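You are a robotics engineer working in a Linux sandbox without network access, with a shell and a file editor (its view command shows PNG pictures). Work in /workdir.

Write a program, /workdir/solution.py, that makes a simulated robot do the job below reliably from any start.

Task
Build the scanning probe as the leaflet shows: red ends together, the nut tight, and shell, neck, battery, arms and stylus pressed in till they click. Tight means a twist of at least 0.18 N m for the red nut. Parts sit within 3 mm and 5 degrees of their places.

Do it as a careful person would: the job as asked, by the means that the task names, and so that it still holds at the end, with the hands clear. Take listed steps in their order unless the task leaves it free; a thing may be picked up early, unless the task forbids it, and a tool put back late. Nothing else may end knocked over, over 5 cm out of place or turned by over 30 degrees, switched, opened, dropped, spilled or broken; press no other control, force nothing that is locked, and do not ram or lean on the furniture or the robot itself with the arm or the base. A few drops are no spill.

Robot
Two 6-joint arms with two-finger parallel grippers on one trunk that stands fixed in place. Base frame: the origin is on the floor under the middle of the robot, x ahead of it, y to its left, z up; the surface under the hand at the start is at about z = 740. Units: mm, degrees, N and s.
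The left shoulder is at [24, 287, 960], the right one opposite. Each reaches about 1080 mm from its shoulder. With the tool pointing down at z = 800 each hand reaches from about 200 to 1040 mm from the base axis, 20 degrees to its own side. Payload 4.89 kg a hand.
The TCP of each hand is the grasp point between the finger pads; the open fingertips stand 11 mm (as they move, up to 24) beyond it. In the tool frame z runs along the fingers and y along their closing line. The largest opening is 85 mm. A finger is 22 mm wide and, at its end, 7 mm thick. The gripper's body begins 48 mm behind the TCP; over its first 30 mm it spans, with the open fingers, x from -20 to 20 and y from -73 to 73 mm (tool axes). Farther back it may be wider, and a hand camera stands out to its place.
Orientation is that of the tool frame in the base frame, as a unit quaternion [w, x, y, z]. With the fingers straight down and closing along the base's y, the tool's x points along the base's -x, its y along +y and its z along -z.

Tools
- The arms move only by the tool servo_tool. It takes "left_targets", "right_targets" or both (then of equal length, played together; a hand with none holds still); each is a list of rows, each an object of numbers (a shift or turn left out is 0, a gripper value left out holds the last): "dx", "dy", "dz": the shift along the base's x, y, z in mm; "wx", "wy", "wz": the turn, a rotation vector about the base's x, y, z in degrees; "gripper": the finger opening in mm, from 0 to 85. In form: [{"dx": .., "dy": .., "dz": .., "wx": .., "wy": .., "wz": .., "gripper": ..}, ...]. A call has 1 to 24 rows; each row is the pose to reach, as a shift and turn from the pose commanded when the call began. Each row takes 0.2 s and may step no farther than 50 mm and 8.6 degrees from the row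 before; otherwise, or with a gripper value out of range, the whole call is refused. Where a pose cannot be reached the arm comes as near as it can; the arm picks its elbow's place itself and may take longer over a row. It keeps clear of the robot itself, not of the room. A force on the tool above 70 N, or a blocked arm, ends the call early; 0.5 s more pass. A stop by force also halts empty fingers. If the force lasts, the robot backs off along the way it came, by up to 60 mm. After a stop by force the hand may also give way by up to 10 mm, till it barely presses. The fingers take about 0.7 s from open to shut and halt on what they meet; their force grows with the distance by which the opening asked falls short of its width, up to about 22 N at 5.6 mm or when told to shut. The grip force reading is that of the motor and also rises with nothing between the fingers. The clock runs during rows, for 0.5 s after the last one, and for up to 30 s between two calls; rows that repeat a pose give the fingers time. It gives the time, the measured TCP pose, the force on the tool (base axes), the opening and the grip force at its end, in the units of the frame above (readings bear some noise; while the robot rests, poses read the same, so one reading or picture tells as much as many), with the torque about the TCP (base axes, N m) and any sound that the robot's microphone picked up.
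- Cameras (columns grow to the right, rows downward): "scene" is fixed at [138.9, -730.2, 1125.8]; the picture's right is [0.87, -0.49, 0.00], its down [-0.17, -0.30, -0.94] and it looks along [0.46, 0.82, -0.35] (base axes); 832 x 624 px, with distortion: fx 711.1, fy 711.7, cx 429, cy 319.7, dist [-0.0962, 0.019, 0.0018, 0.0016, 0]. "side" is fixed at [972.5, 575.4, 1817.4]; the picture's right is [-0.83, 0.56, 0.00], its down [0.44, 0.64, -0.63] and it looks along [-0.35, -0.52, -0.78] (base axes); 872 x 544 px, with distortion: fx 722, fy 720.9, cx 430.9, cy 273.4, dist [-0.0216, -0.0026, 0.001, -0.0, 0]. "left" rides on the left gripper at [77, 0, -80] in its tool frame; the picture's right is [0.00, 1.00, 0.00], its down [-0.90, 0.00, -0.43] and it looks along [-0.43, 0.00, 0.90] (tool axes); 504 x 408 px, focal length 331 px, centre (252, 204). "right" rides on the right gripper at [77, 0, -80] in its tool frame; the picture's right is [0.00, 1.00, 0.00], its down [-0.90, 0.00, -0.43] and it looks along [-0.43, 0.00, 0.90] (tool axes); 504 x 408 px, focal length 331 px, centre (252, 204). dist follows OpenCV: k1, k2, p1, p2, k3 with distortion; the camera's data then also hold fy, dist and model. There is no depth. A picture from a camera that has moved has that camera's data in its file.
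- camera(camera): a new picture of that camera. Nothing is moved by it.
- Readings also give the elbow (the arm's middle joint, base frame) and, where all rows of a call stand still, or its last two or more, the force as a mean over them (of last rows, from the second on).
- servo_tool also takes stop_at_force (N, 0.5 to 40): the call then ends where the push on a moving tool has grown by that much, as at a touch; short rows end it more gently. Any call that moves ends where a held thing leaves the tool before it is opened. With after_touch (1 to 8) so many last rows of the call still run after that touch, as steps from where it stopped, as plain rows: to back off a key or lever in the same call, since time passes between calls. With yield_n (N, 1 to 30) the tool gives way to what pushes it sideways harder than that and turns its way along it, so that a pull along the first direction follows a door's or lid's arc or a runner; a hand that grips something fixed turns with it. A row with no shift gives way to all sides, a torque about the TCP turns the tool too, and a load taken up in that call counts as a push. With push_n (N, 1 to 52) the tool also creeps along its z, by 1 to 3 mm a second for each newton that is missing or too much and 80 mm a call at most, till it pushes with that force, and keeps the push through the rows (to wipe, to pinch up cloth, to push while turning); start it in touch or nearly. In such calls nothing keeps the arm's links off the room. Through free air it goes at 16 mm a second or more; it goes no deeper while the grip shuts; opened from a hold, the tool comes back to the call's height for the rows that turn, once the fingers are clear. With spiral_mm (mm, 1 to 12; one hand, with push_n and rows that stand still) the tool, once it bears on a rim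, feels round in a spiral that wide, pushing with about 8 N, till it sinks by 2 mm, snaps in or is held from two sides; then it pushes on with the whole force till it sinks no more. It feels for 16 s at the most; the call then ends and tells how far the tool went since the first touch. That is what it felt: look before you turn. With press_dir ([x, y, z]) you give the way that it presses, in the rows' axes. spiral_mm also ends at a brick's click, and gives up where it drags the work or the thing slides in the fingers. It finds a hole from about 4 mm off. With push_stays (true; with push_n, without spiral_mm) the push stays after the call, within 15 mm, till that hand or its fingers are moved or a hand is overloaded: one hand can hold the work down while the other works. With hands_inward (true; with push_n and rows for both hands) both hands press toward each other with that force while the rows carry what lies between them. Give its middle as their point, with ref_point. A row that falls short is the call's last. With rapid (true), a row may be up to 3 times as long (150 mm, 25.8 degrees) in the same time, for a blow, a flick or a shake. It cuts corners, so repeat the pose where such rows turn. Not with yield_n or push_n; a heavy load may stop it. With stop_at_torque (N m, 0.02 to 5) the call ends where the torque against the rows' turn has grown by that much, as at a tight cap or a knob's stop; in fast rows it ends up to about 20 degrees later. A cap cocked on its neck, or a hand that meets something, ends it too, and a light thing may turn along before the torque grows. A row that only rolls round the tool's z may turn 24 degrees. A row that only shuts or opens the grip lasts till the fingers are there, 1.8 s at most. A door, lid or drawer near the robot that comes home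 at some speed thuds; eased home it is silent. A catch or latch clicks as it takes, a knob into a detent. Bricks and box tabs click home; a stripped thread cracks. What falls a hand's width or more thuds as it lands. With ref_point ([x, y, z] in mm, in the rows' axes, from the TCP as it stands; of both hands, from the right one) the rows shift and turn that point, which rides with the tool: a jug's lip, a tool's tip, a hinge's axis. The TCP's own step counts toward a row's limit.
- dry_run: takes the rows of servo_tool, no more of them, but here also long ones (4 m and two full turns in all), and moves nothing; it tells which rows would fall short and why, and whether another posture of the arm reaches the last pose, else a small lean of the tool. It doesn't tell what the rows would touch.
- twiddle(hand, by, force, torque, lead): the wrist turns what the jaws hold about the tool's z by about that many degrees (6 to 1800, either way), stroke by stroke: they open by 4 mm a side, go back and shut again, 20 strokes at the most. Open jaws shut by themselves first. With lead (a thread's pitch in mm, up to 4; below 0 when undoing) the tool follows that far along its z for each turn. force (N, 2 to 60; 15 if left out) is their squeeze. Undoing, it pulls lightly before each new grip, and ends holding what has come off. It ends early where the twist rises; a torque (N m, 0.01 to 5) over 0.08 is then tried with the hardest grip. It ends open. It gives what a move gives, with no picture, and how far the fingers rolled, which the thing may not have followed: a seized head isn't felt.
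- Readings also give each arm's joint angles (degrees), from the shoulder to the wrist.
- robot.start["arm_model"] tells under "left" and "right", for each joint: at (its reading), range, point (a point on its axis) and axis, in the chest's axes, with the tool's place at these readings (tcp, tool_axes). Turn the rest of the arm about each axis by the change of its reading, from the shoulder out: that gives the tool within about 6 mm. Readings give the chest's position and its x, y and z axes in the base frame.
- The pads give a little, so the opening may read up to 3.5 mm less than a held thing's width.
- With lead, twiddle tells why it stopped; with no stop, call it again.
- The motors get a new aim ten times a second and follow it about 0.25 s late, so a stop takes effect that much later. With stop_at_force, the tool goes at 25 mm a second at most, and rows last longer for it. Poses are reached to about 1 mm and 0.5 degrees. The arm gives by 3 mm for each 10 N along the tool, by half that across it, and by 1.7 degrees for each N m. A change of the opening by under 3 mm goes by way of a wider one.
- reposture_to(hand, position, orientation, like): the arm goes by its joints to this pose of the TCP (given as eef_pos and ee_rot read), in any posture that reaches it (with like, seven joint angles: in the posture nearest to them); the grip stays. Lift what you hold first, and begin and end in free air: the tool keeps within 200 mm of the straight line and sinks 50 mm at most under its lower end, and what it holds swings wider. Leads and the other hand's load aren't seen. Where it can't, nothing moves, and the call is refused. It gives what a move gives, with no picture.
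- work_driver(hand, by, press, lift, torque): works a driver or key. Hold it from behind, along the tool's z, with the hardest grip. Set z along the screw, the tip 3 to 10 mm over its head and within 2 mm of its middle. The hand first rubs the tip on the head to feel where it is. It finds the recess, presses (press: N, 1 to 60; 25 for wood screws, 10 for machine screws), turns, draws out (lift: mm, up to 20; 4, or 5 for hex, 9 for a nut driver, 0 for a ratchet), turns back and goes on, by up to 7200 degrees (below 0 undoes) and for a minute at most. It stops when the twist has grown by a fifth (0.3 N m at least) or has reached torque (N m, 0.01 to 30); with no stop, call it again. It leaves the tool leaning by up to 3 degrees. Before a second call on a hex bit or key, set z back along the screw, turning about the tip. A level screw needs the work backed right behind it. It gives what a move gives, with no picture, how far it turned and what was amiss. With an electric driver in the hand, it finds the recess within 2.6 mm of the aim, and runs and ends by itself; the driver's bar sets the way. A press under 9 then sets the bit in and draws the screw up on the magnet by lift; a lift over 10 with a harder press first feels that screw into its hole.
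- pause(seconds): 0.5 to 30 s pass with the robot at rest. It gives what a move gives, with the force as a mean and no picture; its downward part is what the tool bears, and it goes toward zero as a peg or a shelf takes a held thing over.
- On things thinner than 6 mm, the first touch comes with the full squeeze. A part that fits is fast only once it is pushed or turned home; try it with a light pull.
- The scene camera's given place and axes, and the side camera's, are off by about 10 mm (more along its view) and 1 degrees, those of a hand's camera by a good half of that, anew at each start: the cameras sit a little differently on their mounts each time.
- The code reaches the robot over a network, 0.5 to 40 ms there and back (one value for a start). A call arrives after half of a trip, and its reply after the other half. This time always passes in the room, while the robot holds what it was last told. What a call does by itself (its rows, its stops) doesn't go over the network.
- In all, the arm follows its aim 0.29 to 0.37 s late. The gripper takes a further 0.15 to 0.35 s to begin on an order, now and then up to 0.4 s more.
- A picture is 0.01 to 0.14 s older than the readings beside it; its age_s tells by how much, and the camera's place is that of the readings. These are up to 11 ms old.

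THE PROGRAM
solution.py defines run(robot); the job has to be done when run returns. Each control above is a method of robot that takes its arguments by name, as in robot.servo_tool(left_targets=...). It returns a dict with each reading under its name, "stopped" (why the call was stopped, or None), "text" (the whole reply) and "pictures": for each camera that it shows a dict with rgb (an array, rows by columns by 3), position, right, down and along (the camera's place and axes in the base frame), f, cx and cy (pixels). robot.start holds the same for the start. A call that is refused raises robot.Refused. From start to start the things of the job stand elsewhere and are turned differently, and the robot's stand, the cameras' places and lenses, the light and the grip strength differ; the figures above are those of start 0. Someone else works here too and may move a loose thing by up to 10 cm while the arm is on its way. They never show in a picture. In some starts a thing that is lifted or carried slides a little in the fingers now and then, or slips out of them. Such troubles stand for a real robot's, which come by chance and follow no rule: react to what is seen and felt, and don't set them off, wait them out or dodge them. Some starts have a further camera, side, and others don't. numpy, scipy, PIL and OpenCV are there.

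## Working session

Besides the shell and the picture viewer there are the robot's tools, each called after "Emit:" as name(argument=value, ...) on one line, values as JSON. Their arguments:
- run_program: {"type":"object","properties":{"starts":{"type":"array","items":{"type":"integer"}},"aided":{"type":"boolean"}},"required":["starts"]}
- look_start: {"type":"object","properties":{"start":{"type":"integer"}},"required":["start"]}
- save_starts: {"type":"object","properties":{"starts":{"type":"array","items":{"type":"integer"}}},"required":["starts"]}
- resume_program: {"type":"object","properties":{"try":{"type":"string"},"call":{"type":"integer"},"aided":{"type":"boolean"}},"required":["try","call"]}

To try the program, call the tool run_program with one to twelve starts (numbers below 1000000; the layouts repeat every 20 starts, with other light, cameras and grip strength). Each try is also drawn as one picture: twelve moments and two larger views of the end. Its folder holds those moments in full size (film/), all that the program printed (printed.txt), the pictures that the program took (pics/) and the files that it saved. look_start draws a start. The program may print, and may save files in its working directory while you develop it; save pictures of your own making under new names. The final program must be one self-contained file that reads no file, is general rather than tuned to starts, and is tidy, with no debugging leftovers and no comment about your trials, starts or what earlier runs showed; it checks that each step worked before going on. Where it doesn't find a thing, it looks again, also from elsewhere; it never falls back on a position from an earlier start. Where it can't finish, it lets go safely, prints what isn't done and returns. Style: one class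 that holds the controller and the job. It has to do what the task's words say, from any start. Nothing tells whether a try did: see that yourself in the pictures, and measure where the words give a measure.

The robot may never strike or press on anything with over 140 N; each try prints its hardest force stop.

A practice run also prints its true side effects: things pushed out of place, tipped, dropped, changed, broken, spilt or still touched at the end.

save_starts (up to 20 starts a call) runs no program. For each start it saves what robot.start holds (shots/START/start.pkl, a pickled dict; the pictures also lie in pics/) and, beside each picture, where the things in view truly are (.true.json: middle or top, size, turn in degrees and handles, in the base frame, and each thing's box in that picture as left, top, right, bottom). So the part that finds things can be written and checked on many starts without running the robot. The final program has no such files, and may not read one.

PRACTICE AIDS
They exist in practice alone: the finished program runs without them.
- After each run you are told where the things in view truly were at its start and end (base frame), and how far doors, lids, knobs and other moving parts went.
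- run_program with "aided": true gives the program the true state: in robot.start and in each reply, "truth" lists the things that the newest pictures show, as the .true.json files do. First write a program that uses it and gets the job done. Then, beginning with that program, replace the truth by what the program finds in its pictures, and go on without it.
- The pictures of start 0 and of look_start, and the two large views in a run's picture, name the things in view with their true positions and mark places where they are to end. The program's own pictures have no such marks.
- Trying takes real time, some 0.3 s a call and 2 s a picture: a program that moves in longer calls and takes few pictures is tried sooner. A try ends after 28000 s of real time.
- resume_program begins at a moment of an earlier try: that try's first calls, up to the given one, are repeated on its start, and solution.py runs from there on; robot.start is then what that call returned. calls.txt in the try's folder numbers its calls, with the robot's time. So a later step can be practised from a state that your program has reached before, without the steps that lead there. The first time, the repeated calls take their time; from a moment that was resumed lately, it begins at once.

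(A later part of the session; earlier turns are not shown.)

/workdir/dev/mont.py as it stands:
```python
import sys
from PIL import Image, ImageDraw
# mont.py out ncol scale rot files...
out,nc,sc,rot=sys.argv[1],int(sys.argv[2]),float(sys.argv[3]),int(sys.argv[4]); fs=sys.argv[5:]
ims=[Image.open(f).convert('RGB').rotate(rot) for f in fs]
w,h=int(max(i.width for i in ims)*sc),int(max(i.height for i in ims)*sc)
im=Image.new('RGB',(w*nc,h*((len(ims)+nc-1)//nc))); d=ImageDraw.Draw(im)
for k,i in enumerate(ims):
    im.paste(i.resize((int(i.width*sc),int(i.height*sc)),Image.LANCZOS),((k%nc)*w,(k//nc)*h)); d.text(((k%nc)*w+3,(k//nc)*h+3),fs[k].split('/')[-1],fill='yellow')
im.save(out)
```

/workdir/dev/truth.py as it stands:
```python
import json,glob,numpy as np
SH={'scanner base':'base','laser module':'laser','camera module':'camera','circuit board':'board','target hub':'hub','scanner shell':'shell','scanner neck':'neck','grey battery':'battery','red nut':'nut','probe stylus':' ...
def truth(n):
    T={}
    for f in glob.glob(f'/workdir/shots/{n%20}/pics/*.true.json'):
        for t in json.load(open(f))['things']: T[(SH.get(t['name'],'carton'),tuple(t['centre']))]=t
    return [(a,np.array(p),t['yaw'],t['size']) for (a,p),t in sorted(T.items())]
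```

Emit:
run_program(starts=[101,102,103,104,105,106,107,108,109,110,111,112], aided=true)

```text
start 101: the program ran to its end; ended at 17 s after 21 calls; force stops 0; side effects: none; picture: runs/010_start101/film.png
truly, at the start (base frame, mm): scanner base middle [597.0, 24.0, 755.0], turned 88.0 degrees; laser module middle [672.0, 101.0, 755.0], turned 78.0 degrees; camera module middle [502.0, -78.0, 755.0], turned -62.0 degrees; circuit board middle [540.0, 252.0, 759.0], turned -90.0 degrees; target hub middle [523.0, 38.0, 751.0], turned 103.0 degrees; scanner shell middle [665.0, 217.0, 765.0], turned -138.0 degrees; scanner neck middle [671.0, -32.0, 790.0], turned 169.0 degrees; grey battery middle [499.0, 187.0, 753.0], turned -123.0 degrees; red nut middle [729.0, -82.0, 748.0], turned 90.0 degrees; probe stylus middle [534.0, -286.0, 764.0], turned -90.0 degrees; target arm middle [652.0, -105.0, 763.0], turned -90.0 degrees; target arm middle [652.0, -155.0, 763.0], turned -90.0 degrees; target arm middle [652.0, -206.0, 763.0], turned -90.0 degrees; target arm middle [652.0, -256.0, 763.0], turned -90.0 degrees; module carton middle [850.0, -420.0, 770.0], turned -95.0 degrees
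truly, at the end (base frame, mm): scanner base middle [597.0, 24.0, 755.0], turned 88.0 degrees; laser module middle [672.0, 101.0, 755.0], turned 78.0 degrees; camera module middle [502.0, -78.0, 755.0], turned -62.0 degrees; circuit board middle [540.0, 252.0, 759.0], turned -90.0 degrees; target hub middle [523.0, 38.0, 751.0], turned 103.0 degrees; scanner shell middle [665.0, 217.0, 765.0], turned -138.0 degrees; scanner neck middle [671.0, -32.0, 790.0], turned 169.0 degrees; grey battery middle [499.0, 187.0, 753.0], turned -123.0 degrees; red nut middle [729.0, -82.0, 748.0], turned 90.0 degrees; probe stylus middle [534.0, -286.0, 764.0], turned -90.0 degrees; target arm middle [652.0, -105.0, 763.0], turned -90.0 degrees; target arm middle [652.0, -155.0, 763.0], turned -90.0 degrees; target arm middle [652.0, -206.0, 763.0], turned -90.0 degrees; target arm middle [652.0, -256.0, 763.0], turned -90.0 degrees; module carton middle [850.0, -420.0, 770.0], turned -95.0 degrees; battery carton middle [830.0, 430.0, 770.0], turned -84.0 degrees
2883.4730598926544
left 1.9 [-3.3 -3.1 -1.2] [-0.13 -0.22 -0.1 ] 1.6
right 1.9 [-1.   4.9 -0.4] [0.   0.14 0.  ] 1.6
left 4.2 [3.9 0.8 1.8] [ 0.1   0.25 -0.13] 5.4
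right 4.2 [ 1.8 -4.8  3.6] [0.   0.14 0.  ] 5.4
left 6.4 [ 0.2  3.6 -0.2] [0.06 0.14 0.46] 9.2
right 6.4 [-2.8  1.6 -3.2] [-0.24 -0.22 -0.09] 9.2
left 8.7 [ 2.2 -0.6 -3.1] [-0.13  0.01 -0.1 ] 12.8
right 8.7 [2.8 0.  3.1] [ 0.11  0.14 -0.01] 12.8
left 10.9 [-3.2   0.1   4.54] [ 0.11 -0.34 -0.11] 16.3
right 10.9 [ 0.1  -3.2  -4.86] [ 0.   -0.46  0.23] 16.3
left 13.6 [-0.9  -0.96 -2.06] [-0.28 -0.2   0.  ] 20.0
right 13.6 [-1.1   1.34  2.24] [-0.34  0.04 -0.18] 20.0
left 16.9 [0.8  0.16 0.74] [-0.04 -0.23  0.  ] 24.9
right 16.9 [ 0.4   0.86 -1.26] [-0.05 -0.22 -0.09] 24.9
real 27.136374950408936

start 102: the program ran to its end; ended at 17 s after 21 calls; force stops 0; side effects: none; picture: runs/010_start102/film.png
truly, at the start (base frame, mm): scanner base middle [483.0, -89.0, 755.0], turned -6.0 degrees; laser module middle [506.0, 192.0, 755.0], turned -162.0 degrees; camera module middle [606.0, 255.0, 755.0], turned -177.0 degrees; circuit board middle [540.0, 302.0, 759.0], turned -90.0 degrees; target hub middle [453.0, -169.0, 751.0], turned -11.0 degrees; scanner shell middle [535.0, 56.0, 765.0], turned -58.0 degrees; scanner neck middle [337.0, 89.0, 790.0], turned -36.0 degrees; grey battery middle [647.0, 366.0, 753.0], turned -87.0 degrees; red nut middle [678.0, 75.0, 748.0], turned -167.0 degrees; probe stylus middle [534.0, -236.0, 764.0], turned -90.0 degrees; target arm middle [652.0, -55.0, 763.0], turned -90.0 degrees; target arm middle [652.0, -105.0, 763.0], turned -90.0 degrees; target arm middle [652.0, -156.0, 763.0], turned -90.0 degrees; target arm middle [652.0, -206.0, 763.0], turned -90.0 degrees; module carton middle [850.0, -370.0, 770.0], turned -95.0 degrees; scanner leaflet middle [844.0, 28.0, 873.0], turned -100.0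 degrees
truly, at the end (base frame, mm): scanner base middle [483.0, -89.0, 755.0], turned -6.0 degrees; laser module middle [506.0, 192.0, 755.0], turned -162.0 degrees; camera module middle [606.0, 255.0, 755.0], turned -177.0 degrees; circuit board middle [540.0, 302.0, 759.0], turned -90.0 degrees; target hub middle [453.0, -169.0, 751.0], turned -11.0 degrees; scanner shell middle [535.0, 56.0, 765.0], turned -58.0 degrees; scanner neck middle [337.0, 89.0, 790.0], turned -36.0 degrees; grey battery middle [647.0, 366.0, 753.0], turned -87.0 degrees; red nut middle [678.0, 75.0, 748.0], turned -167.0 degrees; probe stylus middle [534.0, -236.0, 764.0], turned -90.0 degrees; target arm middle [652.0, -55.0, 763.0], turned -90.0 degrees; target arm middle [652.0, -105.0, 763.0], turned -90.0 degrees; target arm middle [652.0, -156.0, 763.0], turned -90.0 degrees; target arm middle [652.0, -206.0, 763.0], turned -90.0 degrees; module carton middle [850.0, -370.0, 770.0], turned -95.0 degrees; battery carton middle [830.0, 480.0, 770.0], turned -84.0 degrees
2884.719628572464
left 1.8 [ 0.   0.2 -0.5] [-0.01  0.01 -0.11] 1.0
right 1.8 [-0.3 -0.2  0.3] [ 0.11  0.01 -0.01] 1.0
left 4.2 [-0.8 -0.4 -0.3] [ 0.1  -0.11 -0.13] 5.3
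right 4.2 [-0.4  0.1  1. ] [ 0.23  0.01 -0.03] 5.3
left 6.5 [ 0.2  0.1 -0.1] [ 0.06 -0.11  0.45] 8.9
right 6.5 [ 0.6  1.9 -1.9] [-0.47 -0.11 -0.06] 8.9
left 8.8 [0.3 0.9 1.5] [-0.13  0.25 -0.1 ] 12.6
right 8.8 [ 0.  -0.5  1.4] [-0.11  0.25  0.01] 12.6
left 11.1 [ 0.3  -0.6  -0.06] [ 0.    0.23 -0.23] 16.5
right 11.1 [ 1.8  -0.2  -0.36] [ 0.11 -0.23  0.11] 16.5
left 13.8 [-0.1  -0.36  0.04] [ 0.24  0.07 -0.1 ] 20.4
right 13.8 [-1.4  -0.76  0.14] [-0.01  0.01 -0.1 ] 20.4
left 17.2 [-0.2   0.86 -0.66] [ 0.04 -0.17  0.33] 25.2
right 17.2 [-0.3  -0.74 -0.46] [ 0.04 -0.17  0.33] 25.2
real 28.005465269088745

start 103: the program ran to its end; ended at 18 s after 21 calls; force stops 0; side effects: none; picture: runs/010_start103/film.png
truly, at the start (base frame, mm): scanner base middle [589.0, -49.0, 755.0], turned -103.0 degrees; laser module middle [858.0, 94.0, 755.0], turned -162.0 degrees; camera module middle [764.0, 208.0, 755.0], turned 162.0 degrees; circuit board middle [690.0, 352.0, 759.0], turned -90.0 degrees; target hub middle [686.0, 137.0, 751.0], turned -49.0 degrees; scanner shell middle [827.0, 376.0, 765.0], turned 98.0 degrees; scanner neck middle [902.0, 206.0, 790.0], turned 75.0 degrees; grey battery middle [537.0, 192.0, 753.0], turned -156.0 degrees; red nut middle [774.0, 87.0, 748.0], turned -30.0 degrees; probe stylus middle [684.0, -186.0, 764.0], turned -90.0 degrees; target arm middle [802.0, -5.0, 763.0], turned -90.0 degrees; target arm middle [802.0, -55.0, 763.0], turned -90.0 degrees; target arm middle [802.0, -106.0, 763.0], turned -90.0 degrees; target arm middle [802.0, -156.0, 763.0], turned -90.0 degrees
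truly, at the end (base frame, mm): scanner base middle [589.0, -49.0, 755.0], turned -103.0 degrees; laser module middle [858.0, 94.0, 755.0], turned -162.0 degrees; camera module middle [764.0, 208.0, 755.0], turned 162.0 degrees; circuit board middle [690.0, 352.0, 759.0], turned -90.0 degrees; target hub middle [686.0, 137.0, 751.0], turned -49.0 degrees; scanner shell middle [827.0, 376.0, 765.0], turned 98.0 degrees; scanner neck middle [902.0, 206.0, 790.0], turned 75.0 degrees; grey battery middle [537.0, 192.0, 753.0], turned -156.0 degrees; red nut middle [774.0, 87.0, 748.0], turned -30.0 degrees; probe stylus middle [684.0, -186.0, 764.0], turned -90.0 degrees; target arm middle [802.0, -5.0, 763.0], turned -90.0 degrees; target arm middle [802.0, -55.0, 763.0], turned -90.0 degrees; target arm middle [802.0, -106.0, 763.0], turned -90.0 degrees; target arm middle [802.0, -156.0, 763.0], turned -90.0 degrees; battery carton middle [980.0, 530.0, 770.0], turned -84.0 degrees; scanner leaflet middle [1044.0, 72.0, 873.0], turned -90.0 degrees
2855.506481409073
left 2.1 [-0.2  1.8 -0.9] [ 0.23  0.01 -0.03] 1.3
right 2.1 [-0.4  3.5  0.5] [0.   0.01 0.  ] 1.3
left 4.4 [1.6 0.2 2.3] [-0.34  0.14  0.04] 4.9
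right 4.4 [-1.3 -2.  -1. ] [ 0.11  0.01 -0.01] 4.9
left 6.7 [ 0.5 -0.8 -3.4] [-0.11 -0.22  0.01] 8.3
right 6.7 [ 0.8  0.6 -1. ] [0.   0.01 0.  ] 8.3
left 9.1 [-2.5  1.8  2.9] [ 0.11  0.01 -0.01] 12.1
right 9.1 [-0.4 -1.1 -1.1] [0.   0.01 0.  ] 12.1
left 11.4 [ 1.   -3.5  -1.76] [0.11 0.11 0.  ] 15.9
right 11.4 [-1.5  -1.2  -0.46] [ 0.   -0.11  0.11] 15.9
left 14.1 [-0.5   1.04  0.94] [-0.09  0.11 -0.03] 19.8
right 14.1 [2.6  0.84 2.94] [-0.01  0.01 -0.1 ] 19.8
left 17.7 [0.1  0.46 0.54] [-0.3  -0.01  0.02] 25.3
right 17.7 [ 0.2  -0.94  0.64] [ 0.26 -0.05  0.09] 25.3
real 28.116886615753174

start 104: the program ran to its end; ended at 18 s after 21 calls; force stops 0; side effects: none; picture: runs/010_start104/film.png
truly, at the start (base frame, mm): scanner base middle [599.0, -40.0, 755.0], turned 74.0 degrees; laser module middle [681.0, -18.0, 755.0], turned 52.0 degrees; camera module middle [453.0, -116.0, 755.0], turned -98.0 degrees; circuit board middle [540.0, 152.0, 759.0], turned -90.0 degrees; target hub middle [540.0, -282.0, 751.0], turned -53.0 degrees; scanner shell middle [663.0, 190.0, 765.0], turned 151.0 degrees; scanner neck middle [730.0, 34.0, 790.0], turned -154.0 degrees; grey battery middle [425.0, 112.0, 753.0], turned -95.0 degrees; red nut middle [414.0, -28.0, 748.0], turned -35.0 degrees; probe stylus middle [534.0, -386.0, 764.0], turned -90.0 degrees; target arm middle [652.0, -205.0, 763.0], turned -90.0 degrees; target arm middle [652.0, -255.0, 763.0], turned -90.0 degrees; target arm middle [652.0, -306.0, 763.0], turned -90.0 degrees; target arm middle [652.0, -356.0, 763.0], turned -90.0 degrees; scanner leaflet middle [901.0, 7.0, 873.0], turned -98.0 degrees; module carton middle [850.0, -520.0, 770.0], turned -95.0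 degrees
truly, at the end (base frame, mm): scanner base middle [599.0, -40.0, 755.0], turned 74.0 degrees; laser module middle [681.0, -18.0, 755.0], turned 52.0 degrees; camera module middle [453.0, -116.0, 755.0], turned -98.0 degrees; circuit board middle [540.0, 152.0, 759.0], turned -90.0 degrees; target hub middle [540.0, -282.0, 751.0], turned -53.0 degrees; scanner shell middle [663.0, 190.0, 765.0], turned 151.0 degrees; scanner neck middle [730.0, 34.0, 790.0], turned -154.0 degrees; grey battery middle [425.0, 112.0, 753.0], turned -95.0 degrees; red nut middle [414.0, -28.0, 748.0], turned -35.0 degrees; probe stylus middle [534.0, -386.0, 764.0], turned -90.0 degrees; target arm middle [652.0, -205.0, 763.0], turned -90.0 degrees; target arm middle [652.0, -255.0, 763.0], turned -90.0 degrees; target arm middle [652.0, -306.0, 763.0], turned -90.0 degrees; target arm middle [652.0, -356.0, 763.0], turned -90.0 degrees; module carton middle [850.0, -520.0, 770.0], turned -95.0 degrees; battery carton middle [830.0, 330.0, 770.0], turned -84.0 degrees
2884.3292553424835
left 2.0 [ 1.   0.7 -0.6] [-0.14  0.14 -0.21] 1.5
right 2.0 [-3.7  0.9 -3.1] [ 0.11  0.14 -0.01] 1.5
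left 4.4 [0.8 0.5 2.6] [0.16 0.01 0.33] 6.4
right 4.4 [ 3.  -3.6  2. ] [ 0.23  0.14 -0.03] 6.4
left 6.8 [-2.6 -1.3 -2.2] [ 0.1   0.01 -0.13] 9.5
right 6.8 [1.3 1.3 2.1] [-0.23 -0.33  0.03] 9.5
left 9.1 [ 1.4 -0.4  0.1] [-0.13  0.01 -0.1 ] 13.1
right 9.1 [ 1.3 -0.5 -1.7] [-0.23  0.14  0.03] 13.1
left 11.6 [-1.5   0.4  -0.06] [ 0.    0.   -0.11] 16.8
right 11.6 [-2.7   5.6  -1.76] [0.46 0.   0.23] 16.8
left 14.3 [ 0.5   0.44 -0.36] [ 0.22 -0.07  0.07] 21.1
right 14.3 [ 0.6  -2.26  2.64] [ 0.04 -0.24 -0.16] 21.1
left 17.8 [-0.2   0.36 -0.06] [-0.22 -0.07 -0.07] 25.3
right 17.8 [ 0.3  -2.14  0.44] [-0.24  0.09 -0.06] 25.3
real 28.45666527748108

start 105: the program ran to its end; ended at 17 s after 21 calls; force stops 0; side effects: none; picture: runs/010_start105/film.png
truly, at the start (base frame, mm): scanner base middle [458.0, 180.0, 755.0], turned -61.0 degrees; laser module middle [559.0, 59.0, 755.0], turned -174.0 degrees; camera module middle [354.0, 213.0, 755.0], turned -80.0 degrees; circuit board middle [540.0, 302.0, 759.0], turned -90.0 degrees; target hub middle [558.0, -70.0, 751.0], turned 102.0 degrees; scanner shell middle [716.0, 296.0, 765.0], turned 15.0 degrees; scanner neck middle [652.0, -316.0, 790.0], turned -132.0 degrees; grey battery middle [643.0, 119.0, 753.0], turned -107.0 degrees; red nut middle [739.0, 134.0, 748.0], turned 129.0 degrees; probe stylus middle [534.0, -236.0, 764.0], turned -90.0 degrees; target arm middle [652.0, -55.0, 763.0], turned -90.0 degrees; target arm middle [652.0, -105.0, 763.0], turned -90.0 degrees; target arm middle [652.0, -156.0, 763.0], turned -90.0 degrees; target arm middle [652.0, -206.0, 763.0], turned -90.0 degrees; module carton middle [850.0, -370.0, 770.0], turned -95.0 degrees; scanner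 leaflet middle [878.0, -56.0, 873.0], turned -91.0 degrees
truly, at the end (base frame, mm): scanner base middle [458.0, 180.0, 755.0], turned -61.0 degrees; laser module middle [559.0, 59.0, 755.0], turned -174.0 degrees; camera module middle [354.0, 213.0, 755.0], turned -80.0 degrees; circuit board middle [540.0, 302.0, 759.0], turned -90.0 degrees; target hub middle [558.0, -70.0, 751.0], turned 102.0 degrees; scanner shell middle [716.0, 296.0, 765.0], turned 15.0 degrees; scanner neck middle [652.0, -316.0, 790.0], turned -132.0 degrees; grey battery middle [643.0, 119.0, 753.0], turned -107.0 degrees; red nut middle [739.0, 134.0, 748.0], turned 129.0 degrees; probe stylus middle [534.0, -236.0, 764.0], turned -90.0 degrees; target arm middle [652.0, -55.0, 763.0], turned -90.0 degrees; target arm middle [652.0, -105.0, 763.0], turned -90.0 degrees; target arm middle [652.0, -156.0, 763.0], turned -90.0 degrees; target arm middle [652.0, -206.0, 763.0], turned -90.0 degrees; module carton middle [850.0, -370.0, 770.0], turned -95.0 degrees; battery carton middle [830.0, 480.0, 770.0], turned -84.0 degrees
2855.5513825416565
left 2.3 [-0.6  1.6 -1.4] [-0.11 -0.22  0.01] 1.4
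right 2.3 [0.3 0.5 1. ] [0.   0.01 0.  ] 1.4
left 4.5 [ 0.8 -3.2  1.6] [0.24 0.14 0.09] 4.9
right 4.5 [-0.7 -0.7  0. ] [0.   0.14 0.  ] 4.9
left 6.7 [0.7 1.8 0.5] [-0.34  0.14  0.04] 8.3
right 6.7 [ 0.8  0.2 -0.6] [0.   0.01 0.  ] 8.3
left 8.9 [-0.5 -0.2 -0.9] [ 0.   -0.22  0.  ] 12.1
right 8.9 [-0.6 -0.4 -0.5] [ 0.11 -0.22 -0.01] 12.1
left 11.1 [-0.6   0.7  -0.36] [0.23 0.23 0.11] 15.8
right 11.1 [ 0.6   0.1  -0.56] [-0.11  0.11  0.11] 15.8
left 13.8 [-0.   -0.26  0.24] [ 0.29 -0.18 -0.17] 19.5
right 13.8 [-0.    0.34  0.84] [ 0.23  0.06 -0.27] 19.5
left 17.2 [ 0.3  -0.44  0.14] [ 0.17  0.06 -0.23] 24.2
right 17.2 [-0.3   0.26  0.44] [0.07 0.26 0.12] 24.2
real 27.148420333862305

start 106: the program ran to its end; ended at 18 s after 21 calls; force stops 0; side effects: none; picture: runs/010_start106/film.png
truly, at the start (base frame, mm): scanner base middle [803.0, 263.0, 755.0], turned -3.0 degrees; laser module middle [708.0, 92.0, 755.0], turned 152.0 degrees; camera module middle [810.0, 345.0, 755.0], turned -15.0 degrees; circuit board middle [690.0, 302.0, 759.0], turned -90.0 degrees; target hub middle [676.0, -324.0, 751.0], turned -8.0 degrees; scanner shell middle [546.0, 118.0, 765.0], turned 57.0 degrees; scanner neck middle [653.0, -47.0, 790.0], turned -96.0 degrees; grey battery middle [743.0, 173.0, 753.0], turned -66.0 degrees; red nut middle [564.0, -6.0, 748.0], turned -106.0 degrees; probe stylus middle [684.0, -236.0, 764.0], turned -90.0 degrees; target arm middle [802.0, -54.0, 763.0], turned -90.0 degrees; target arm middle [802.0, -104.0, 763.0], turned -90.0 degrees; target arm middle [802.0, -156.0, 763.0], turned -90.0 degrees; target arm middle [802.0, -206.0, 763.0], turned -90.0 degrees
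truly, at the end (base frame, mm): scanner base middle [803.0, 263.0, 755.0], turned -3.0 degrees; laser module middle [708.0, 92.0, 755.0], turned 152.0 degrees; camera module middle [810.0, 345.0, 755.0], turned -15.0 degrees; circuit board middle [690.0, 302.0, 759.0], turned -90.0 degrees; target hub middle [676.0, -324.0, 751.0], turned -8.0 degrees; scanner shell middle [546.0, 118.0, 765.0], turned 57.0 degrees; scanner neck middle [653.0, -47.0, 790.0], turned -96.0 degrees; grey battery middle [743.0, 173.0, 753.0], turned -66.0 degrees; red nut middle [564.0, -6.0, 748.0], turned -106.0 degrees; probe stylus middle [684.0, -236.0, 764.0], turned -90.0 degrees; target arm middle [802.0, -54.0, 763.0], turned -90.0 degrees; target arm middle [802.0, -104.0, 763.0], turned -90.0 degrees; target arm middle [802.0, -156.0, 763.0], turned -90.0 degrees; target arm middle [802.0, -206.0, 763.0], turned -90.0 degrees; module carton middle [1000.0, -370.0, 770.0], turned -95.0 degrees; battery carton middle [980.0, 480.0, 770.0], turned -84.0 degrees
2855.511095762253
left 2.1 [0.2 1.4 0.3] [ 0.11  0.01 -0.01] 1.4
right 2.1 [-1.9 -1.5 -0.5] [-0.23 -0.11  0.03] 1.4
left 4.5 [ 2.3 -2.  -0.2] [ 0.11 -0.11 -0.01] 4.6
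right 4.5 [-0.1  4.5  2.4] [ 0.34  0.25 -0.04] 4.6
left 6.8 [-4.   4.2 -2.4] [-0.36  0.14 -0.07] 7.9
right 6.8 [ 4.5 -1.4  1.5] [ 0.   -0.22  0.  ] 7.9
left 9.1 [-2.8 -2.3  2.5] [0.   0.14 0.  ] 11.5
right 9.1 [-1.7 -2.3 -3.8] [ 0.   -0.11  0.  ] 11.5
left 11.6 [ 5.2  -3.3  -1.16] [ 0.11 -0.23  0.  ] 14.8
right 11.6 [1.7  4.4  3.64] [-0.23  0.23  0.  ] 14.8
left 14.3 [-0.5   2.54  0.64] [ 0.06 -0.06  0.07] 19.0
right 14.3 [-1.9  -2.66 -2.56] [ 0.08  0.09 -0.1 ] 19.0
left 17.9 [0.4  0.06 0.14] [ 0.12 -0.21  0.  ] 23.4
right 17.9 [-1.6  -1.04 -0.06] [-0.07  0.09  0.03] 23.4
real 27.205439567565918

start 107: the program ran to its end; ended at 18 s after 21 calls; force stops 0; side effects: none; picture: runs/010_start107/film.png
truly, at the start (base frame, mm): scanner base middle [472.0, -132.0, 755.0], turned 50.0 degrees; laser module middle [610.0, -139.0, 755.0], turned 93.0 degrees; camera module middle [469.0, 192.0, 755.0], turned 68.0 degrees; circuit board middle [540.0, 152.0, 759.0], turned -90.0 degrees; target hub middle [444.0, -342.0, 751.0], turned 75.0 degrees; scanner shell middle [600.0, 24.0, 765.0], turned 84.0 degrees; scanner neck middle [690.0, 61.0, 790.0], turned 54.0 degrees; grey battery middle [728.0, -17.0, 753.0], turned -170.0 degrees; red nut middle [741.0, -127.0, 748.0], turned -20.0 degrees; probe stylus middle [534.0, -386.0, 764.0], turned -90.0 degrees; target arm middle [652.0, -204.0, 763.0], turned -90.0 degrees; target arm middle [652.0, -254.0, 763.0], turned -90.0 degrees; target arm middle [652.0, -306.0, 763.0], turned -90.0 degrees; target arm middle [652.0, -356.0, 763.0], turned -90.0 degrees; module carton middle [850.0, -520.0, 770.0], turned -95.0 degrees; scanner leaflet middle [895.0, -37.0, 873.0], turned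 -88.0 degrees
truly, at the end (base frame, mm): scanner base middle [472.0, -132.0, 755.0], turned 50.0 degrees; laser module middle [610.0, -139.0, 755.0], turned 93.0 degrees; camera module middle [469.0, 192.0, 755.0], turned 68.0 degrees; circuit board middle [540.0, 152.0, 759.0], turned -90.0 degrees; target hub middle [444.0, -342.0, 751.0], turned 75.0 degrees; scanner shell middle [600.0, 24.0, 765.0], turned 84.0 degrees; scanner neck middle [690.0, 61.0, 790.0], turned 54.0 degrees; grey battery middle [728.0, -17.0, 753.0], turned -170.0 degrees; red nut middle [741.0, -127.0, 748.0], turned -20.0 degrees; probe stylus middle [534.0, -386.0, 764.0], turned -90.0 degrees; target arm middle [652.0, -204.0, 763.0], turned -90.0 degrees; target arm middle [652.0, -254.0, 763.0], turned -90.0 degrees; target arm middle [652.0, -306.0, 763.0], turned -90.0 degrees; target arm middle [652.0, -356.0, 763.0], turned -90.0 degrees; module carton middle [850.0, -520.0, 770.0], turned -95.0 degrees; battery carton middle [830.0, 330.0, 770.0], turned -84.0 degrees
2911.1193697452545
left 2.5 [-2.1  1.3 -1.1] [-0.13 -0.11 -0.1 ] 1.4
right 2.5 [1.1 2.6 1.1] [-0.11  0.14  0.01] 1.4
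left 4.7 [ 0.5 -2.7  0.4] [-0.13 -0.11 -0.1 ] 4.9
right 4.7 [-0.9 -4.2  2.3] [ 0.23 -0.33 -0.03] 4.9
left 7.0 [1.1 0.6 2.6] [ 0.11  0.25 -0.01] 7.9
right 7.0 [-0.9  2.6 -2.5] [-0.24  0.14 -0.09] 7.9
left 9.2 [-0.3 -0.6 -2.7] [ 0.23  0.01 -0.03] 11.7
right 9.2 [ 0.2  0.1 -0.1] [ 0.   -0.11  0.  ] 11.7
left 11.6 [ 1.8  -0.1   0.14] [-0.23  0.11  0.34] 14.6
right 11.6 [ 2.5  -1.9   1.64] [0.   0.34 0.11] 14.6
left 14.1 [-0.    1.44 -0.36] [-0.02  0.01 -0.18] 17.5
right 14.1 [-0.7   0.04 -1.86] [0.16 0.17 0.05] 17.5
left 17.5 [-0.8  -0.04  1.34] [-0.13 -0.16  0.08] 21.4
right 17.5 [-1.6   0.46 -0.26] [-0.15  0.01 -0.06] 21.4
real 23.14856481552124

start 108: the program ran to its end; ended at 18 s after 21 calls; force stops 0; side effects: none; picture: runs/010_start108/film.png
truly, at the start (base frame, mm): scanner base middle [479.0, -128.0, 755.0], turned -28.0 degrees; laser module middle [689.0, 229.0, 755.0], turned 145.0 degrees; camera module middle [410.0, 207.0, 755.0], turned -11.0 degrees; circuit board middle [540.0, 252.0, 759.0], turned -90.0 degrees; target hub middle [545.0, -392.0, 751.0], turned 136.0 degrees; scanner shell middle [467.0, 360.0, 765.0], turned -150.0 degrees; scanner neck middle [550.0, -17.0, 790.0], turned -166.0 degrees; grey battery middle [553.0, 68.0, 753.0], turned 156.0 degrees; red nut middle [418.0, 124.0, 748.0], turned 156.0 degrees; probe stylus middle [534.0, -286.0, 764.0], turned -90.0 degrees; target arm middle [652.0, -104.0, 763.0], turned -90.0 degrees; target arm middle [652.0, -154.0, 763.0], turned -90.0 degrees; target arm middle [652.0, -206.0, 763.0], turned -90.0 degrees; target arm middle [652.0, -256.0, 763.0], turned -90.0 degrees; module carton middle [850.0, -420.0, 770.0], turned -95.0 degrees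; scanner leaflet middle [917.0, 23.0, 873.0], turned -94.0 degrees
truly, at the end (base frame, mm): scanner base middle [479.0, -128.0, 755.0], turned -28.0 degrees; laser module middle [689.0, 229.0, 755.0], turned 145.0 degrees; camera module middle [410.0, 207.0, 755.0], turned -11.0 degrees; circuit board middle [540.0, 252.0, 759.0], turned -90.0 degrees; target hub middle [545.0, -392.0, 751.0], turned 136.0 degrees; scanner shell middle [467.0, 360.0, 765.0], turned -150.0 degrees; scanner neck middle [550.0, -17.0, 790.0], turned -166.0 degrees; grey battery middle [553.0, 68.0, 753.0], turned 156.0 degrees; red nut middle [418.0, 124.0, 748.0], turned 156.0 degrees; probe stylus middle [534.0, -286.0, 764.0], turned -90.0 degrees; target arm middle [652.0, -104.0, 763.0], turned -90.0 degrees; target arm middle [652.0, -154.0, 763.0], turned -90.0 degrees; target arm middle [652.0, -206.0, 763.0], turned -90.0 degrees; target arm middle [652.0, -256.0, 763.0], turned -90.0 degrees; module carton middle [850.0, -420.0, 770.0], turned -95.0 degrees; battery carton middle [830.0, 430.0, 770.0], turned -84.0 degrees
2855.5499880313873
left 2.5 [-0.8 -0.6 -0.4] [-0.01 -0.22 -0.11] 1.9
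right 2.5 [-1.   0.6 -0.7] [-0.11  0.25  0.01] 1.9
left 4.8 [0.9 1.1 0.7] [-0.23  0.14  0.03] 5.3
right 4.8 [ 1.2 -0.1  0.9] [ 0.24 -0.11  0.09] 5.3
left 7.0 [-0.1  0.   0.6] [ 0.13 -0.11  0.1 ] 8.5
right 7.0 [-0.2 -0.6 -0.3] [-0.11 -0.11  0.01] 8.5
left 9.2 [-1.5 -0.5 -1.1] [0.13 0.01 0.1 ] 12.2
right 9.2 [-0.1  2.1  1.4] [-0.11  0.01  0.01] 12.2
left 11.5 [ 1.3  -0.7   1.34] [-0.11  0.23  0.  ] 16.1
right 11.5 [-0.1  -1.5  -0.46] [0.11 0.   0.11] 16.1
left 13.9 [-0.    0.84 -0.76] [-0.09  0.11 -0.03] 19.8
right 13.9 [ 0.2  -0.06 -0.46] [-0.09  0.08 -0.35] 19.8
left 17.5 [ 0.2   0.36 -0.56] [-0.22 -0.06 -0.23] 25.2
right 17.5 [-0.2  -0.34 -0.76] [-0.05 -0.09  0.34] 25.2
real 28.320271968841553

start 109: the program ran to its end; ended at 17 s after 21 calls; force stops 0; side effects: none; picture: runs/010_start109/film.png
truly, at the start (base frame, mm): scanner base middle [481.0, -55.0, 755.0], turned -5.0 degrees; laser module middle [664.0, 131.0, 755.0], turned -142.0 degrees; camera module middle [553.0, 196.0, 755.0], turned 121.0 degrees; circuit board middle [490.0, 202.0, 759.0], turned -90.0 degrees; target hub middle [432.0, -202.0, 751.0], turned -3.0 degrees; scanner shell middle [347.0, 71.0, 765.0], turned 96.0 degrees; scanner neck middle [690.0, 8.0, 790.0], turned -172.0 degrees; grey battery middle [558.0, 40.0, 753.0], turned 36.0 degrees; red nut middle [693.0, -358.0, 748.0], turned -31.0 degrees; probe stylus middle [484.0, -336.0, 764.0], turned -90.0 degrees; target arm middle [602.0, -154.0, 763.0], turned -90.0 degrees; target arm middle [602.0, -204.0, 763.0], turned -90.0 degrees; target arm middle [602.0, -256.0, 763.0], turned -90.0 degrees; target arm middle [602.0, -306.0, 763.0], turned -90.0 degrees; module carton middle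 [800.0, -470.0, 770.0], turned -95.0 degrees; scanner leaflet middle [849.0, -98.0, 873.0], turned -90.0 degrees
truly, at the end (base frame, mm): scanner base middle [481.0, -55.0, 755.0], turned -5.0 degrees; laser module middle [664.0, 131.0, 755.0], turned -142.0 degrees; camera module middle [553.0, 196.0, 755.0], turned 121.0 degrees; circuit board middle [490.0, 202.0, 759.0], turned -90.0 degrees; target hub middle [432.0, -202.0, 751.0], turned -3.0 degrees; scanner shell middle [347.0, 71.0, 765.0], turned 96.0 degrees; scanner neck middle [690.0, 8.0, 790.0], turned -172.0 degrees; grey battery middle [558.0, 40.0, 753.0], turned 36.0 degrees; red nut middle [693.0, -358.0, 748.0], turned -31.0 degrees; probe stylus middle [484.0, -336.0, 764.0], turned -90.0 degrees; target arm middle [602.0, -154.0, 763.0], turned -90.0 degrees; target arm middle [602.0, -204.0, 763.0], turned -90.0 degrees; target arm middle [602.0, -256.0, 763.0], turned -90.0 degrees; target arm middle [602.0, -306.0, 763.0], turned -90.0 degrees; module carton middle [800.0, -470.0, 770.0], turned -95.0 degrees; battery carton middle [780.0, 380.0, 770.0], turned -84.0 degrees
2884.2429888248444
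left 1.9 [ 1.7 -0.1  0.8] [-0.01  0.25 -0.11] 1.5
right 1.9 [ 0.8 -0.8  1.1] [ 0.   -0.11  0.  ] 1.5
left 4.3 [-1.5  2.9 -3.7] [ 0.   -0.33  0.  ] 6.2
right 4.3 [ 1.  -1.4 -2.5] [0.   0.14 0.  ] 6.2
left 6.6 [ 1.1 -2.6  3.3] [ 0.23  0.01 -0.03] 9.5
right 6.6 [-0.8  0.2 -1. ] [-0.01  0.14 -0.11] 9.5
left 8.8 [-0.1  3.3 -0.5] [-0.11  0.01  0.01] 13.3
right 8.8 [0.7 1.4 2.4] [0.   0.01 0.  ] 13.3
left 11.2 [-2.   -2.2   0.94] [-0.23  0.11  0.  ] 17.2
right 11.2 [-0.7  -0.4   1.44] [ 0.11 -0.11  0.  ] 17.2
left 13.9 [ 0.9  -1.16 -1.46] [-0.11 -0.05 -0.01] 20.9
right 13.9 [-0.7   1.14 -1.86] [ 0.21 -0.23  0.08] 20.9
left 17.3 [-0.   -0.64  0.94] [-0.46 -0.18 -0.08] 25.2
right 17.3 [ 0.5  -0.24  0.44] [ 0.26 -0.05  0.09] 25.2
real 28.4610435962677

start 110: the program ran to its end; ended at 17 s after 21 calls; force stops 0; side effects: none; picture: runs/010_start110/film.png
truly, at the start (base frame, mm): scanner base middle [652.0, 155.0, 755.0], turned 21.0 degrees; laser module middle [528.0, 172.0, 755.0], turned -77.0 degrees; camera module middle [537.0, -150.0, 755.0], turned -146.0 degrees; circuit board middle [540.0, 252.0, 759.0], turned -90.0 degrees; target hub middle [604.0, -16.0, 751.0], turned -36.0 degrees; scanner shell middle [714.0, 5.0, 765.0], turned 93.0 degrees; scanner neck middle [437.0, -77.0, 790.0], turned 43.0 degrees; grey battery middle [489.0, 55.0, 753.0], turned 121.0 degrees; red nut middle [469.0, -359.0, 748.0], turned 166.0 degrees; probe stylus middle [534.0, -286.0, 764.0], turned -90.0 degrees; target arm middle [652.0, -105.0, 763.0], turned -90.0 degrees; target arm middle [652.0, -155.0, 763.0], turned -90.0 degrees; target arm middle [652.0, -206.0, 763.0], turned -90.0 degrees; target arm middle [652.0, -256.0,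 763.0], turned -90.0 degrees; battery carton middle [830.0, 430.0, 770.0], turned -84.0 degrees; module carton middle [850.0, -420.0, 770.0], turned -95.0 degrees
truly, at the end (base frame, mm): scanner base middle [652.0, 155.0, 755.0], turned 21.0 degrees; laser module middle [528.0, 172.0, 755.0], turned -77.0 degrees; camera module middle [537.0, -150.0, 755.0], turned -146.0 degrees; circuit board middle [540.0, 252.0, 759.0], turned -90.0 degrees; target hub middle [604.0, -16.0, 751.0], turned -36.0 degrees; scanner shell middle [714.0, 5.0, 765.0], turned 93.0 degrees; scanner neck middle [437.0, -77.0, 790.0], turned 43.0 degrees; grey battery middle [489.0, 55.0, 753.0], turned 121.0 degrees; red nut middle [469.0, -359.0, 748.0], turned 166.0 degrees; probe stylus middle [534.0, -286.0, 764.0], turned -90.0 degrees; target arm middle [652.0, -105.0, 763.0], turned -90.0 degrees; target arm middle [652.0, -155.0, 763.0], turned -90.0 degrees; target arm middle [652.0, -206.0, 763.0], turned -90.0 degrees; target arm middle [652.0, -256.0, 763.0], turned -90.0 degrees; module carton middle [850.0, -420.0, 770.0], turned -95.0 degrees; battery carton middle [830.0, 430.0, 770.0], turned -84.0 degrees
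2912.989539861679
left 1.8 [0.2 5.7 3.9] [-0.01 -0.11 -0.11] 1.3
right 1.8 [-2.9  1.3 -2.8] [-0.13 -0.11 -0.1 ] 1.3
left 4.1 [-0.8 -6.3 -2.6] [-0.13  0.14 -0.1 ] 4.3
right 4.1 [ 8.2 -1.1  5.1] [-0.01 -0.11 -0.11] 4.3
left 6.3 [ 1.9  3.2 -0.8] [-0.13  0.14 -0.1 ] 7.3
right 6.3 [-5.3 -4.7 -1.5] [0.04 0.25 0.34] 7.3
left 8.6 [-0.1 -4.2 -2.1] [ 0.28 -0.22  0.43] 10.9
right 8.6 [-1.   7.5  0.3] [ 0.11  0.01 -0.01] 10.9
left 11.0 [-1.5   2.    3.64] [ 0.    0.11 -0.34] 13.8
right 11.0 [ 1.2  -1.8  -4.06] [ 0.   -0.23  0.  ] 13.8
left 13.7 [-0.5  -0.46 -1.76] [ 0.21 -0.22  0.25] 16.9
right 13.7 [ 0.3  -1.36  2.74] [-0.1  -0.06 -0.09] 16.9
left 17.2 [ 1.1   0.86 -0.46] [ 0.3  -0.37  0.15] 21.4
right 17.2 [-0.6  -0.04  0.84] [ 0.04 -0.31  0.07] 21.4
real 23.35527539253235

start 111: the program ran to its end; ended at 18 s after 21 calls; force stops 0; side effects: none; picture: runs/010_start111/film.png
truly, at the start (base frame, mm): scanner base middle [444.0, 26.0, 755.0], turned 45.0 degrees; laser module middle [692.0, 81.0, 755.0], turned 73.0 degrees; camera module middle [551.0, 101.0, 755.0], turned -76.0 degrees; circuit board middle [540.0, 252.0, 759.0], turned -90.0 degrees; target hub middle [555.0, 16.0, 751.0], turned 0.0 degrees; scanner shell middle [666.0, 310.0, 765.0], turned 30.0 degrees; scanner neck middle [385.0, -177.0, 790.0], turned -120.0 degrees; grey battery middle [635.0, 74.0, 753.0], turned -72.0 degrees; red nut middle [736.0, -5.0, 748.0], turned 11.0 degrees; probe stylus middle [534.0, -286.0, 764.0], turned -90.0 degrees; target arm middle [652.0, -105.0, 763.0], turned -90.0 degrees; target arm middle [652.0, -155.0, 763.0], turned -90.0 degrees; target arm middle [652.0, -206.0, 763.0], turned -90.0 degrees; target arm middle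 [652.0, -256.0, 763.0], turned -90.0 degrees; module carton middle [850.0, -420.0, 770.0], turned -95.0 degrees
truly, at the end (base frame, mm): scanner base middle [444.0, 26.0, 755.0], turned 45.0 degrees; laser module middle [692.0, 81.0, 755.0], turned 73.0 degrees; camera module middle [551.0, 101.0, 755.0], turned -76.0 degrees; circuit board middle [540.0, 252.0, 759.0], turned -90.0 degrees; target hub middle [555.0, 16.0, 751.0], turned 0.0 degrees; scanner shell middle [666.0, 310.0, 765.0], turned 30.0 degrees; scanner neck middle [385.0, -177.0, 790.0], turned -120.0 degrees; grey battery middle [635.0, 74.0, 753.0], turned -72.0 degrees; red nut middle [736.0, -5.0, 748.0], turned 11.0 degrees; probe stylus middle [534.0, -286.0, 764.0], turned -90.0 degrees; target arm middle [652.0, -105.0, 763.0], turned -90.0 degrees; target arm middle [652.0, -155.0, 763.0], turned -90.0 degrees; target arm middle [652.0, -206.0, 763.0], turned -90.0 degrees; target arm middle [652.0, -256.0, 763.0], turned -90.0 degrees; module carton middle [850.0, -420.0, 770.0], turned -95.0 degrees; battery carton middle [830.0, 430.0, 770.0], turned -84.0 degrees
2913.4179136753082
left 1.9 [-1.5  1.1  0.6] [-0.13  0.01 -0.1 ] 1.4
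right 1.9 [-2.1  0.3  1.1] [0.   0.14 0.  ] 1.4
left 4.2 [-0.1 -0.9  0.8] [-0.13  0.01 -0.1 ] 4.8
right 4.2 [ 2.   0.4 -0.4] [ 0.   -0.22  0.  ] 4.8
left 6.5 [0.2 0.8 0. ] [ 0.27 -0.11  0.31] 8.0
right 6.5 [-0.4  0.5 -0.4] [0.   0.14 0.  ] 8.0
left 8.9 [ 1.4 -1.8 -1.6] [-0.01 -0.11 -0.11] 11.6
right 8.9 [-0.4 -0.5 -0.7] [-0.11 -0.11  0.01] 11.6
left 11.1 [-1.    0.3   0.64] [ 0.    0.11 -0.11] 14.3
right 11.1 [ 0.9  -0.1   0.84] [0.11 0.11 0.11] 14.3
left 13.8 [ 0.9   0.44 -0.36] [-0.19 -0.13 -0.01] 17.7
right 13.8 [-0.   -0.16 -0.26] [-0.1  -0.06 -0.09] 17.7
left 17.3 [ 0.6  -0.14  0.44] [-0.29 -0.2   0.33] 22.2
right 17.3 [-0.1  -0.54 -0.16] [-0.31 -0.01  0.1 ] 22.2
real 23.90998649597168

start 112: the program ran to its end; ended at 17 s after 21 calls; force stops 0; side effects: none; picture: runs/010_start112/film.png
truly, at the start (base frame, mm): scanner base middle [651.0, 115.0, 755.0], turned -99.0 degrees; laser module middle [516.0, 122.0, 755.0], turned -96.0 degrees; camera module middle [457.0, 412.0, 755.0], turned 64.0 degrees; circuit board middle [590.0, 352.0, 759.0], turned -90.0 degrees; target hub middle [467.0, -165.0, 751.0], turned 94.0 degrees; scanner shell middle [702.0, 337.0, 765.0], turned 99.0 degrees; scanner neck middle [794.0, 249.0, 790.0], turned 46.0 degrees; grey battery middle [387.0, 192.0, 753.0], turned 178.0 degrees; red nut middle [538.0, 210.0, 748.0], turned 62.0 degrees; probe stylus middle [584.0, -186.0, 764.0], turned -90.0 degrees; target arm middle [702.0, -5.0, 763.0], turned -90.0 degrees; target arm middle [702.0, -55.0, 763.0], turned -90.0 degrees; target arm middle [702.0, -106.0, 763.0], turned -90.0 degrees; target arm middle [702.0, -156.0, 763.0], turned -90.0 degrees; battery carton middle [880.0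, 530.0, 770.0], turned -84.0 degrees; scanner leaflet middle [938.0, 194.0, 873.0], turned -93.0 degrees
truly, at the end (base frame, mm): scanner base middle [651.0, 115.0, 755.0], turned -99.0 degrees; laser module middle [516.0, 122.0, 755.0], turned -96.0 degrees; camera module middle [457.0, 412.0, 755.0], turned 64.0 degrees; circuit board middle [590.0, 352.0, 759.0], turned -90.0 degrees; target hub middle [467.0, -165.0, 751.0], turned 94.0 degrees; scanner shell middle [702.0, 337.0, 765.0], turned 99.0 degrees; scanner neck middle [794.0, 249.0, 790.0], turned 46.0 degrees; grey battery middle [387.0, 192.0, 753.0], turned 178.0 degrees; red nut middle [538.0, 210.0, 748.0], turned 62.0 degrees; probe stylus middle [584.0, -186.0, 764.0], turned -90.0 degrees; target arm middle [702.0, -5.0, 763.0], turned -90.0 degrees; target arm middle [702.0, -55.0, 763.0], turned -90.0 degrees; target arm middle [702.0, -106.0, 763.0], turned -90.0 degrees; target arm middle [702.0, -156.0, 763.0], turned -90.0 degrees; module carton middle [900.0, -320.0, 770.0], turned -95.0 degrees; battery carton middle [880.0, 530.0, 770.0], turned -84.0 degrees
2912.1416912078857
left 2.0 [ 1.   0.3 -0.8] [ 0.11  0.14 -0.01] 1.2
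right 2.0 [ 2.6 -0.7  1.3] [ 0.11  0.01 -0.01] 1.2
left 4.2 [-0.7 -1.5  2.8] [-0.13  0.01 -0.1 ] 4.4
right 4.2 [-1.8 -2.7 -0.7] [0.13 0.01 0.1 ] 4.4
left 6.4 [-1.9 -1.4 -3.3] [-0.24 -0.11 -0.09] 7.4
right 6.4 [-3.1  1.6  0.7] [-0.23 -0.11  0.03] 7.4
left 8.6 [1.8 0.6 0.9] [ 0.16 -0.11  0.33] 11.2
right 8.6 [0.7 2.4 2.5] [-0.23 -0.11  0.03] 11.2
left 10.9 [-0.5   0.8  -1.06] [ 0.23 -0.11  0.  ] 13.9
right 10.9 [ 1.8   0.4  -2.36] [0.34 0.34 0.  ] 13.9
left 13.5 [1.   1.64 1.14] [-0.27 -0.18  0.25] 16.9
right 13.5 [ 0.2  -0.96 -1.06] [ 0.3  -0.16  0.08] 16.9
left 17.1 [ 0.2  -0.64  0.34] [ 0.03 -0.11 -0.31] 20.7
right 17.1 [-0.4  -0.54  0.24] [ 0.1  -0.03 -0.23] 20.7
real 22.353585481643677
```

```bash
cd /workdir; head -qn1 runs/*start1[01]?/printed.txt | tr '\n' ' '; tail -qn1 runs/*start1[01]?/printed.txt | tr '\n' ' '; cat runs/*start103/printed.txt
```

```text
2883.4730598926544 2884.719628572464 2855.506481409073 2884.3292553424835 2855.5513825416565 2855.511095762253 2911.1193697452545 2855.5499880313873 2884.2429888248444 2912.989539861679 2913.4179136753082 2912.1416912078857 real 27.136374950408936 real 28.005465269088745 real 28.116886615753174 real 28.45666527748108 real 27.148420333862305 real 27.205439567565918 real 23.14856481552124 real 28.320271968841553 real 28.4610435962677 real 23.35527539253235 real 23.90998649597168 real 22.353585481643677 2855.506481409073
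left 2.1 [-0.2  1.8 -0.9] [ 0.23  0.01 -0.03] 1.3
right 2.1 [-0.4  3.5  0.5] [0.   0.01 0.  ] 1.3
left 4.4 [1.6 0.2 2.3] [-0.34  0.14  0.04] 4.9
right 4.4 [-1.3 -2.  -1. ] [ 0.11  0.01 -0.01] 4.9
left 6.7 [ 0.5 -0.8 -3.4] [-0.11 -0.22  0.01] 8.3
right 6.7 [ 0.8  0.6 -1. ] [0.   0.01 0.  ] 8.3
left 9.1 [-2.5  1.8  2.9] [ 0.11  0.01 -0.01] 12.1
right 9.1 [-0.4 -1.1 -1.1] [0.   0.01 0.  ] 12.1
left 11.4 [ 1.   -3.5  -1.76] [0.11 0.11 0.  ] 15.9
right 11.4 [-1.5  -1.2  -0.46] [ 0.   -0.11  0.11] 15.9
left 14.1 [-0.5   1.04  0.94] [-0.09  0.11 -0.03] 19.8
right 14.1 [2.6  0.84 2.94] [-0.01  0.01 -0.1 ] 19.8
left 17.7 [0.1  0.46 0.54] [-0.3  -0.01  0.02] 25.3
right 17.7 [ 0.2  -0.94  0.64] [ 0.26 -0.05  0.09] 25.3
real 28.116886615753174
```

```bash
cd /workdir
python3 dev/mont.py /tmp/m.png 4 1 180 runs/010_start10{1,2,3,4,5,6}/{s1_left,s3_right}.png
```

```text
(no output)
```

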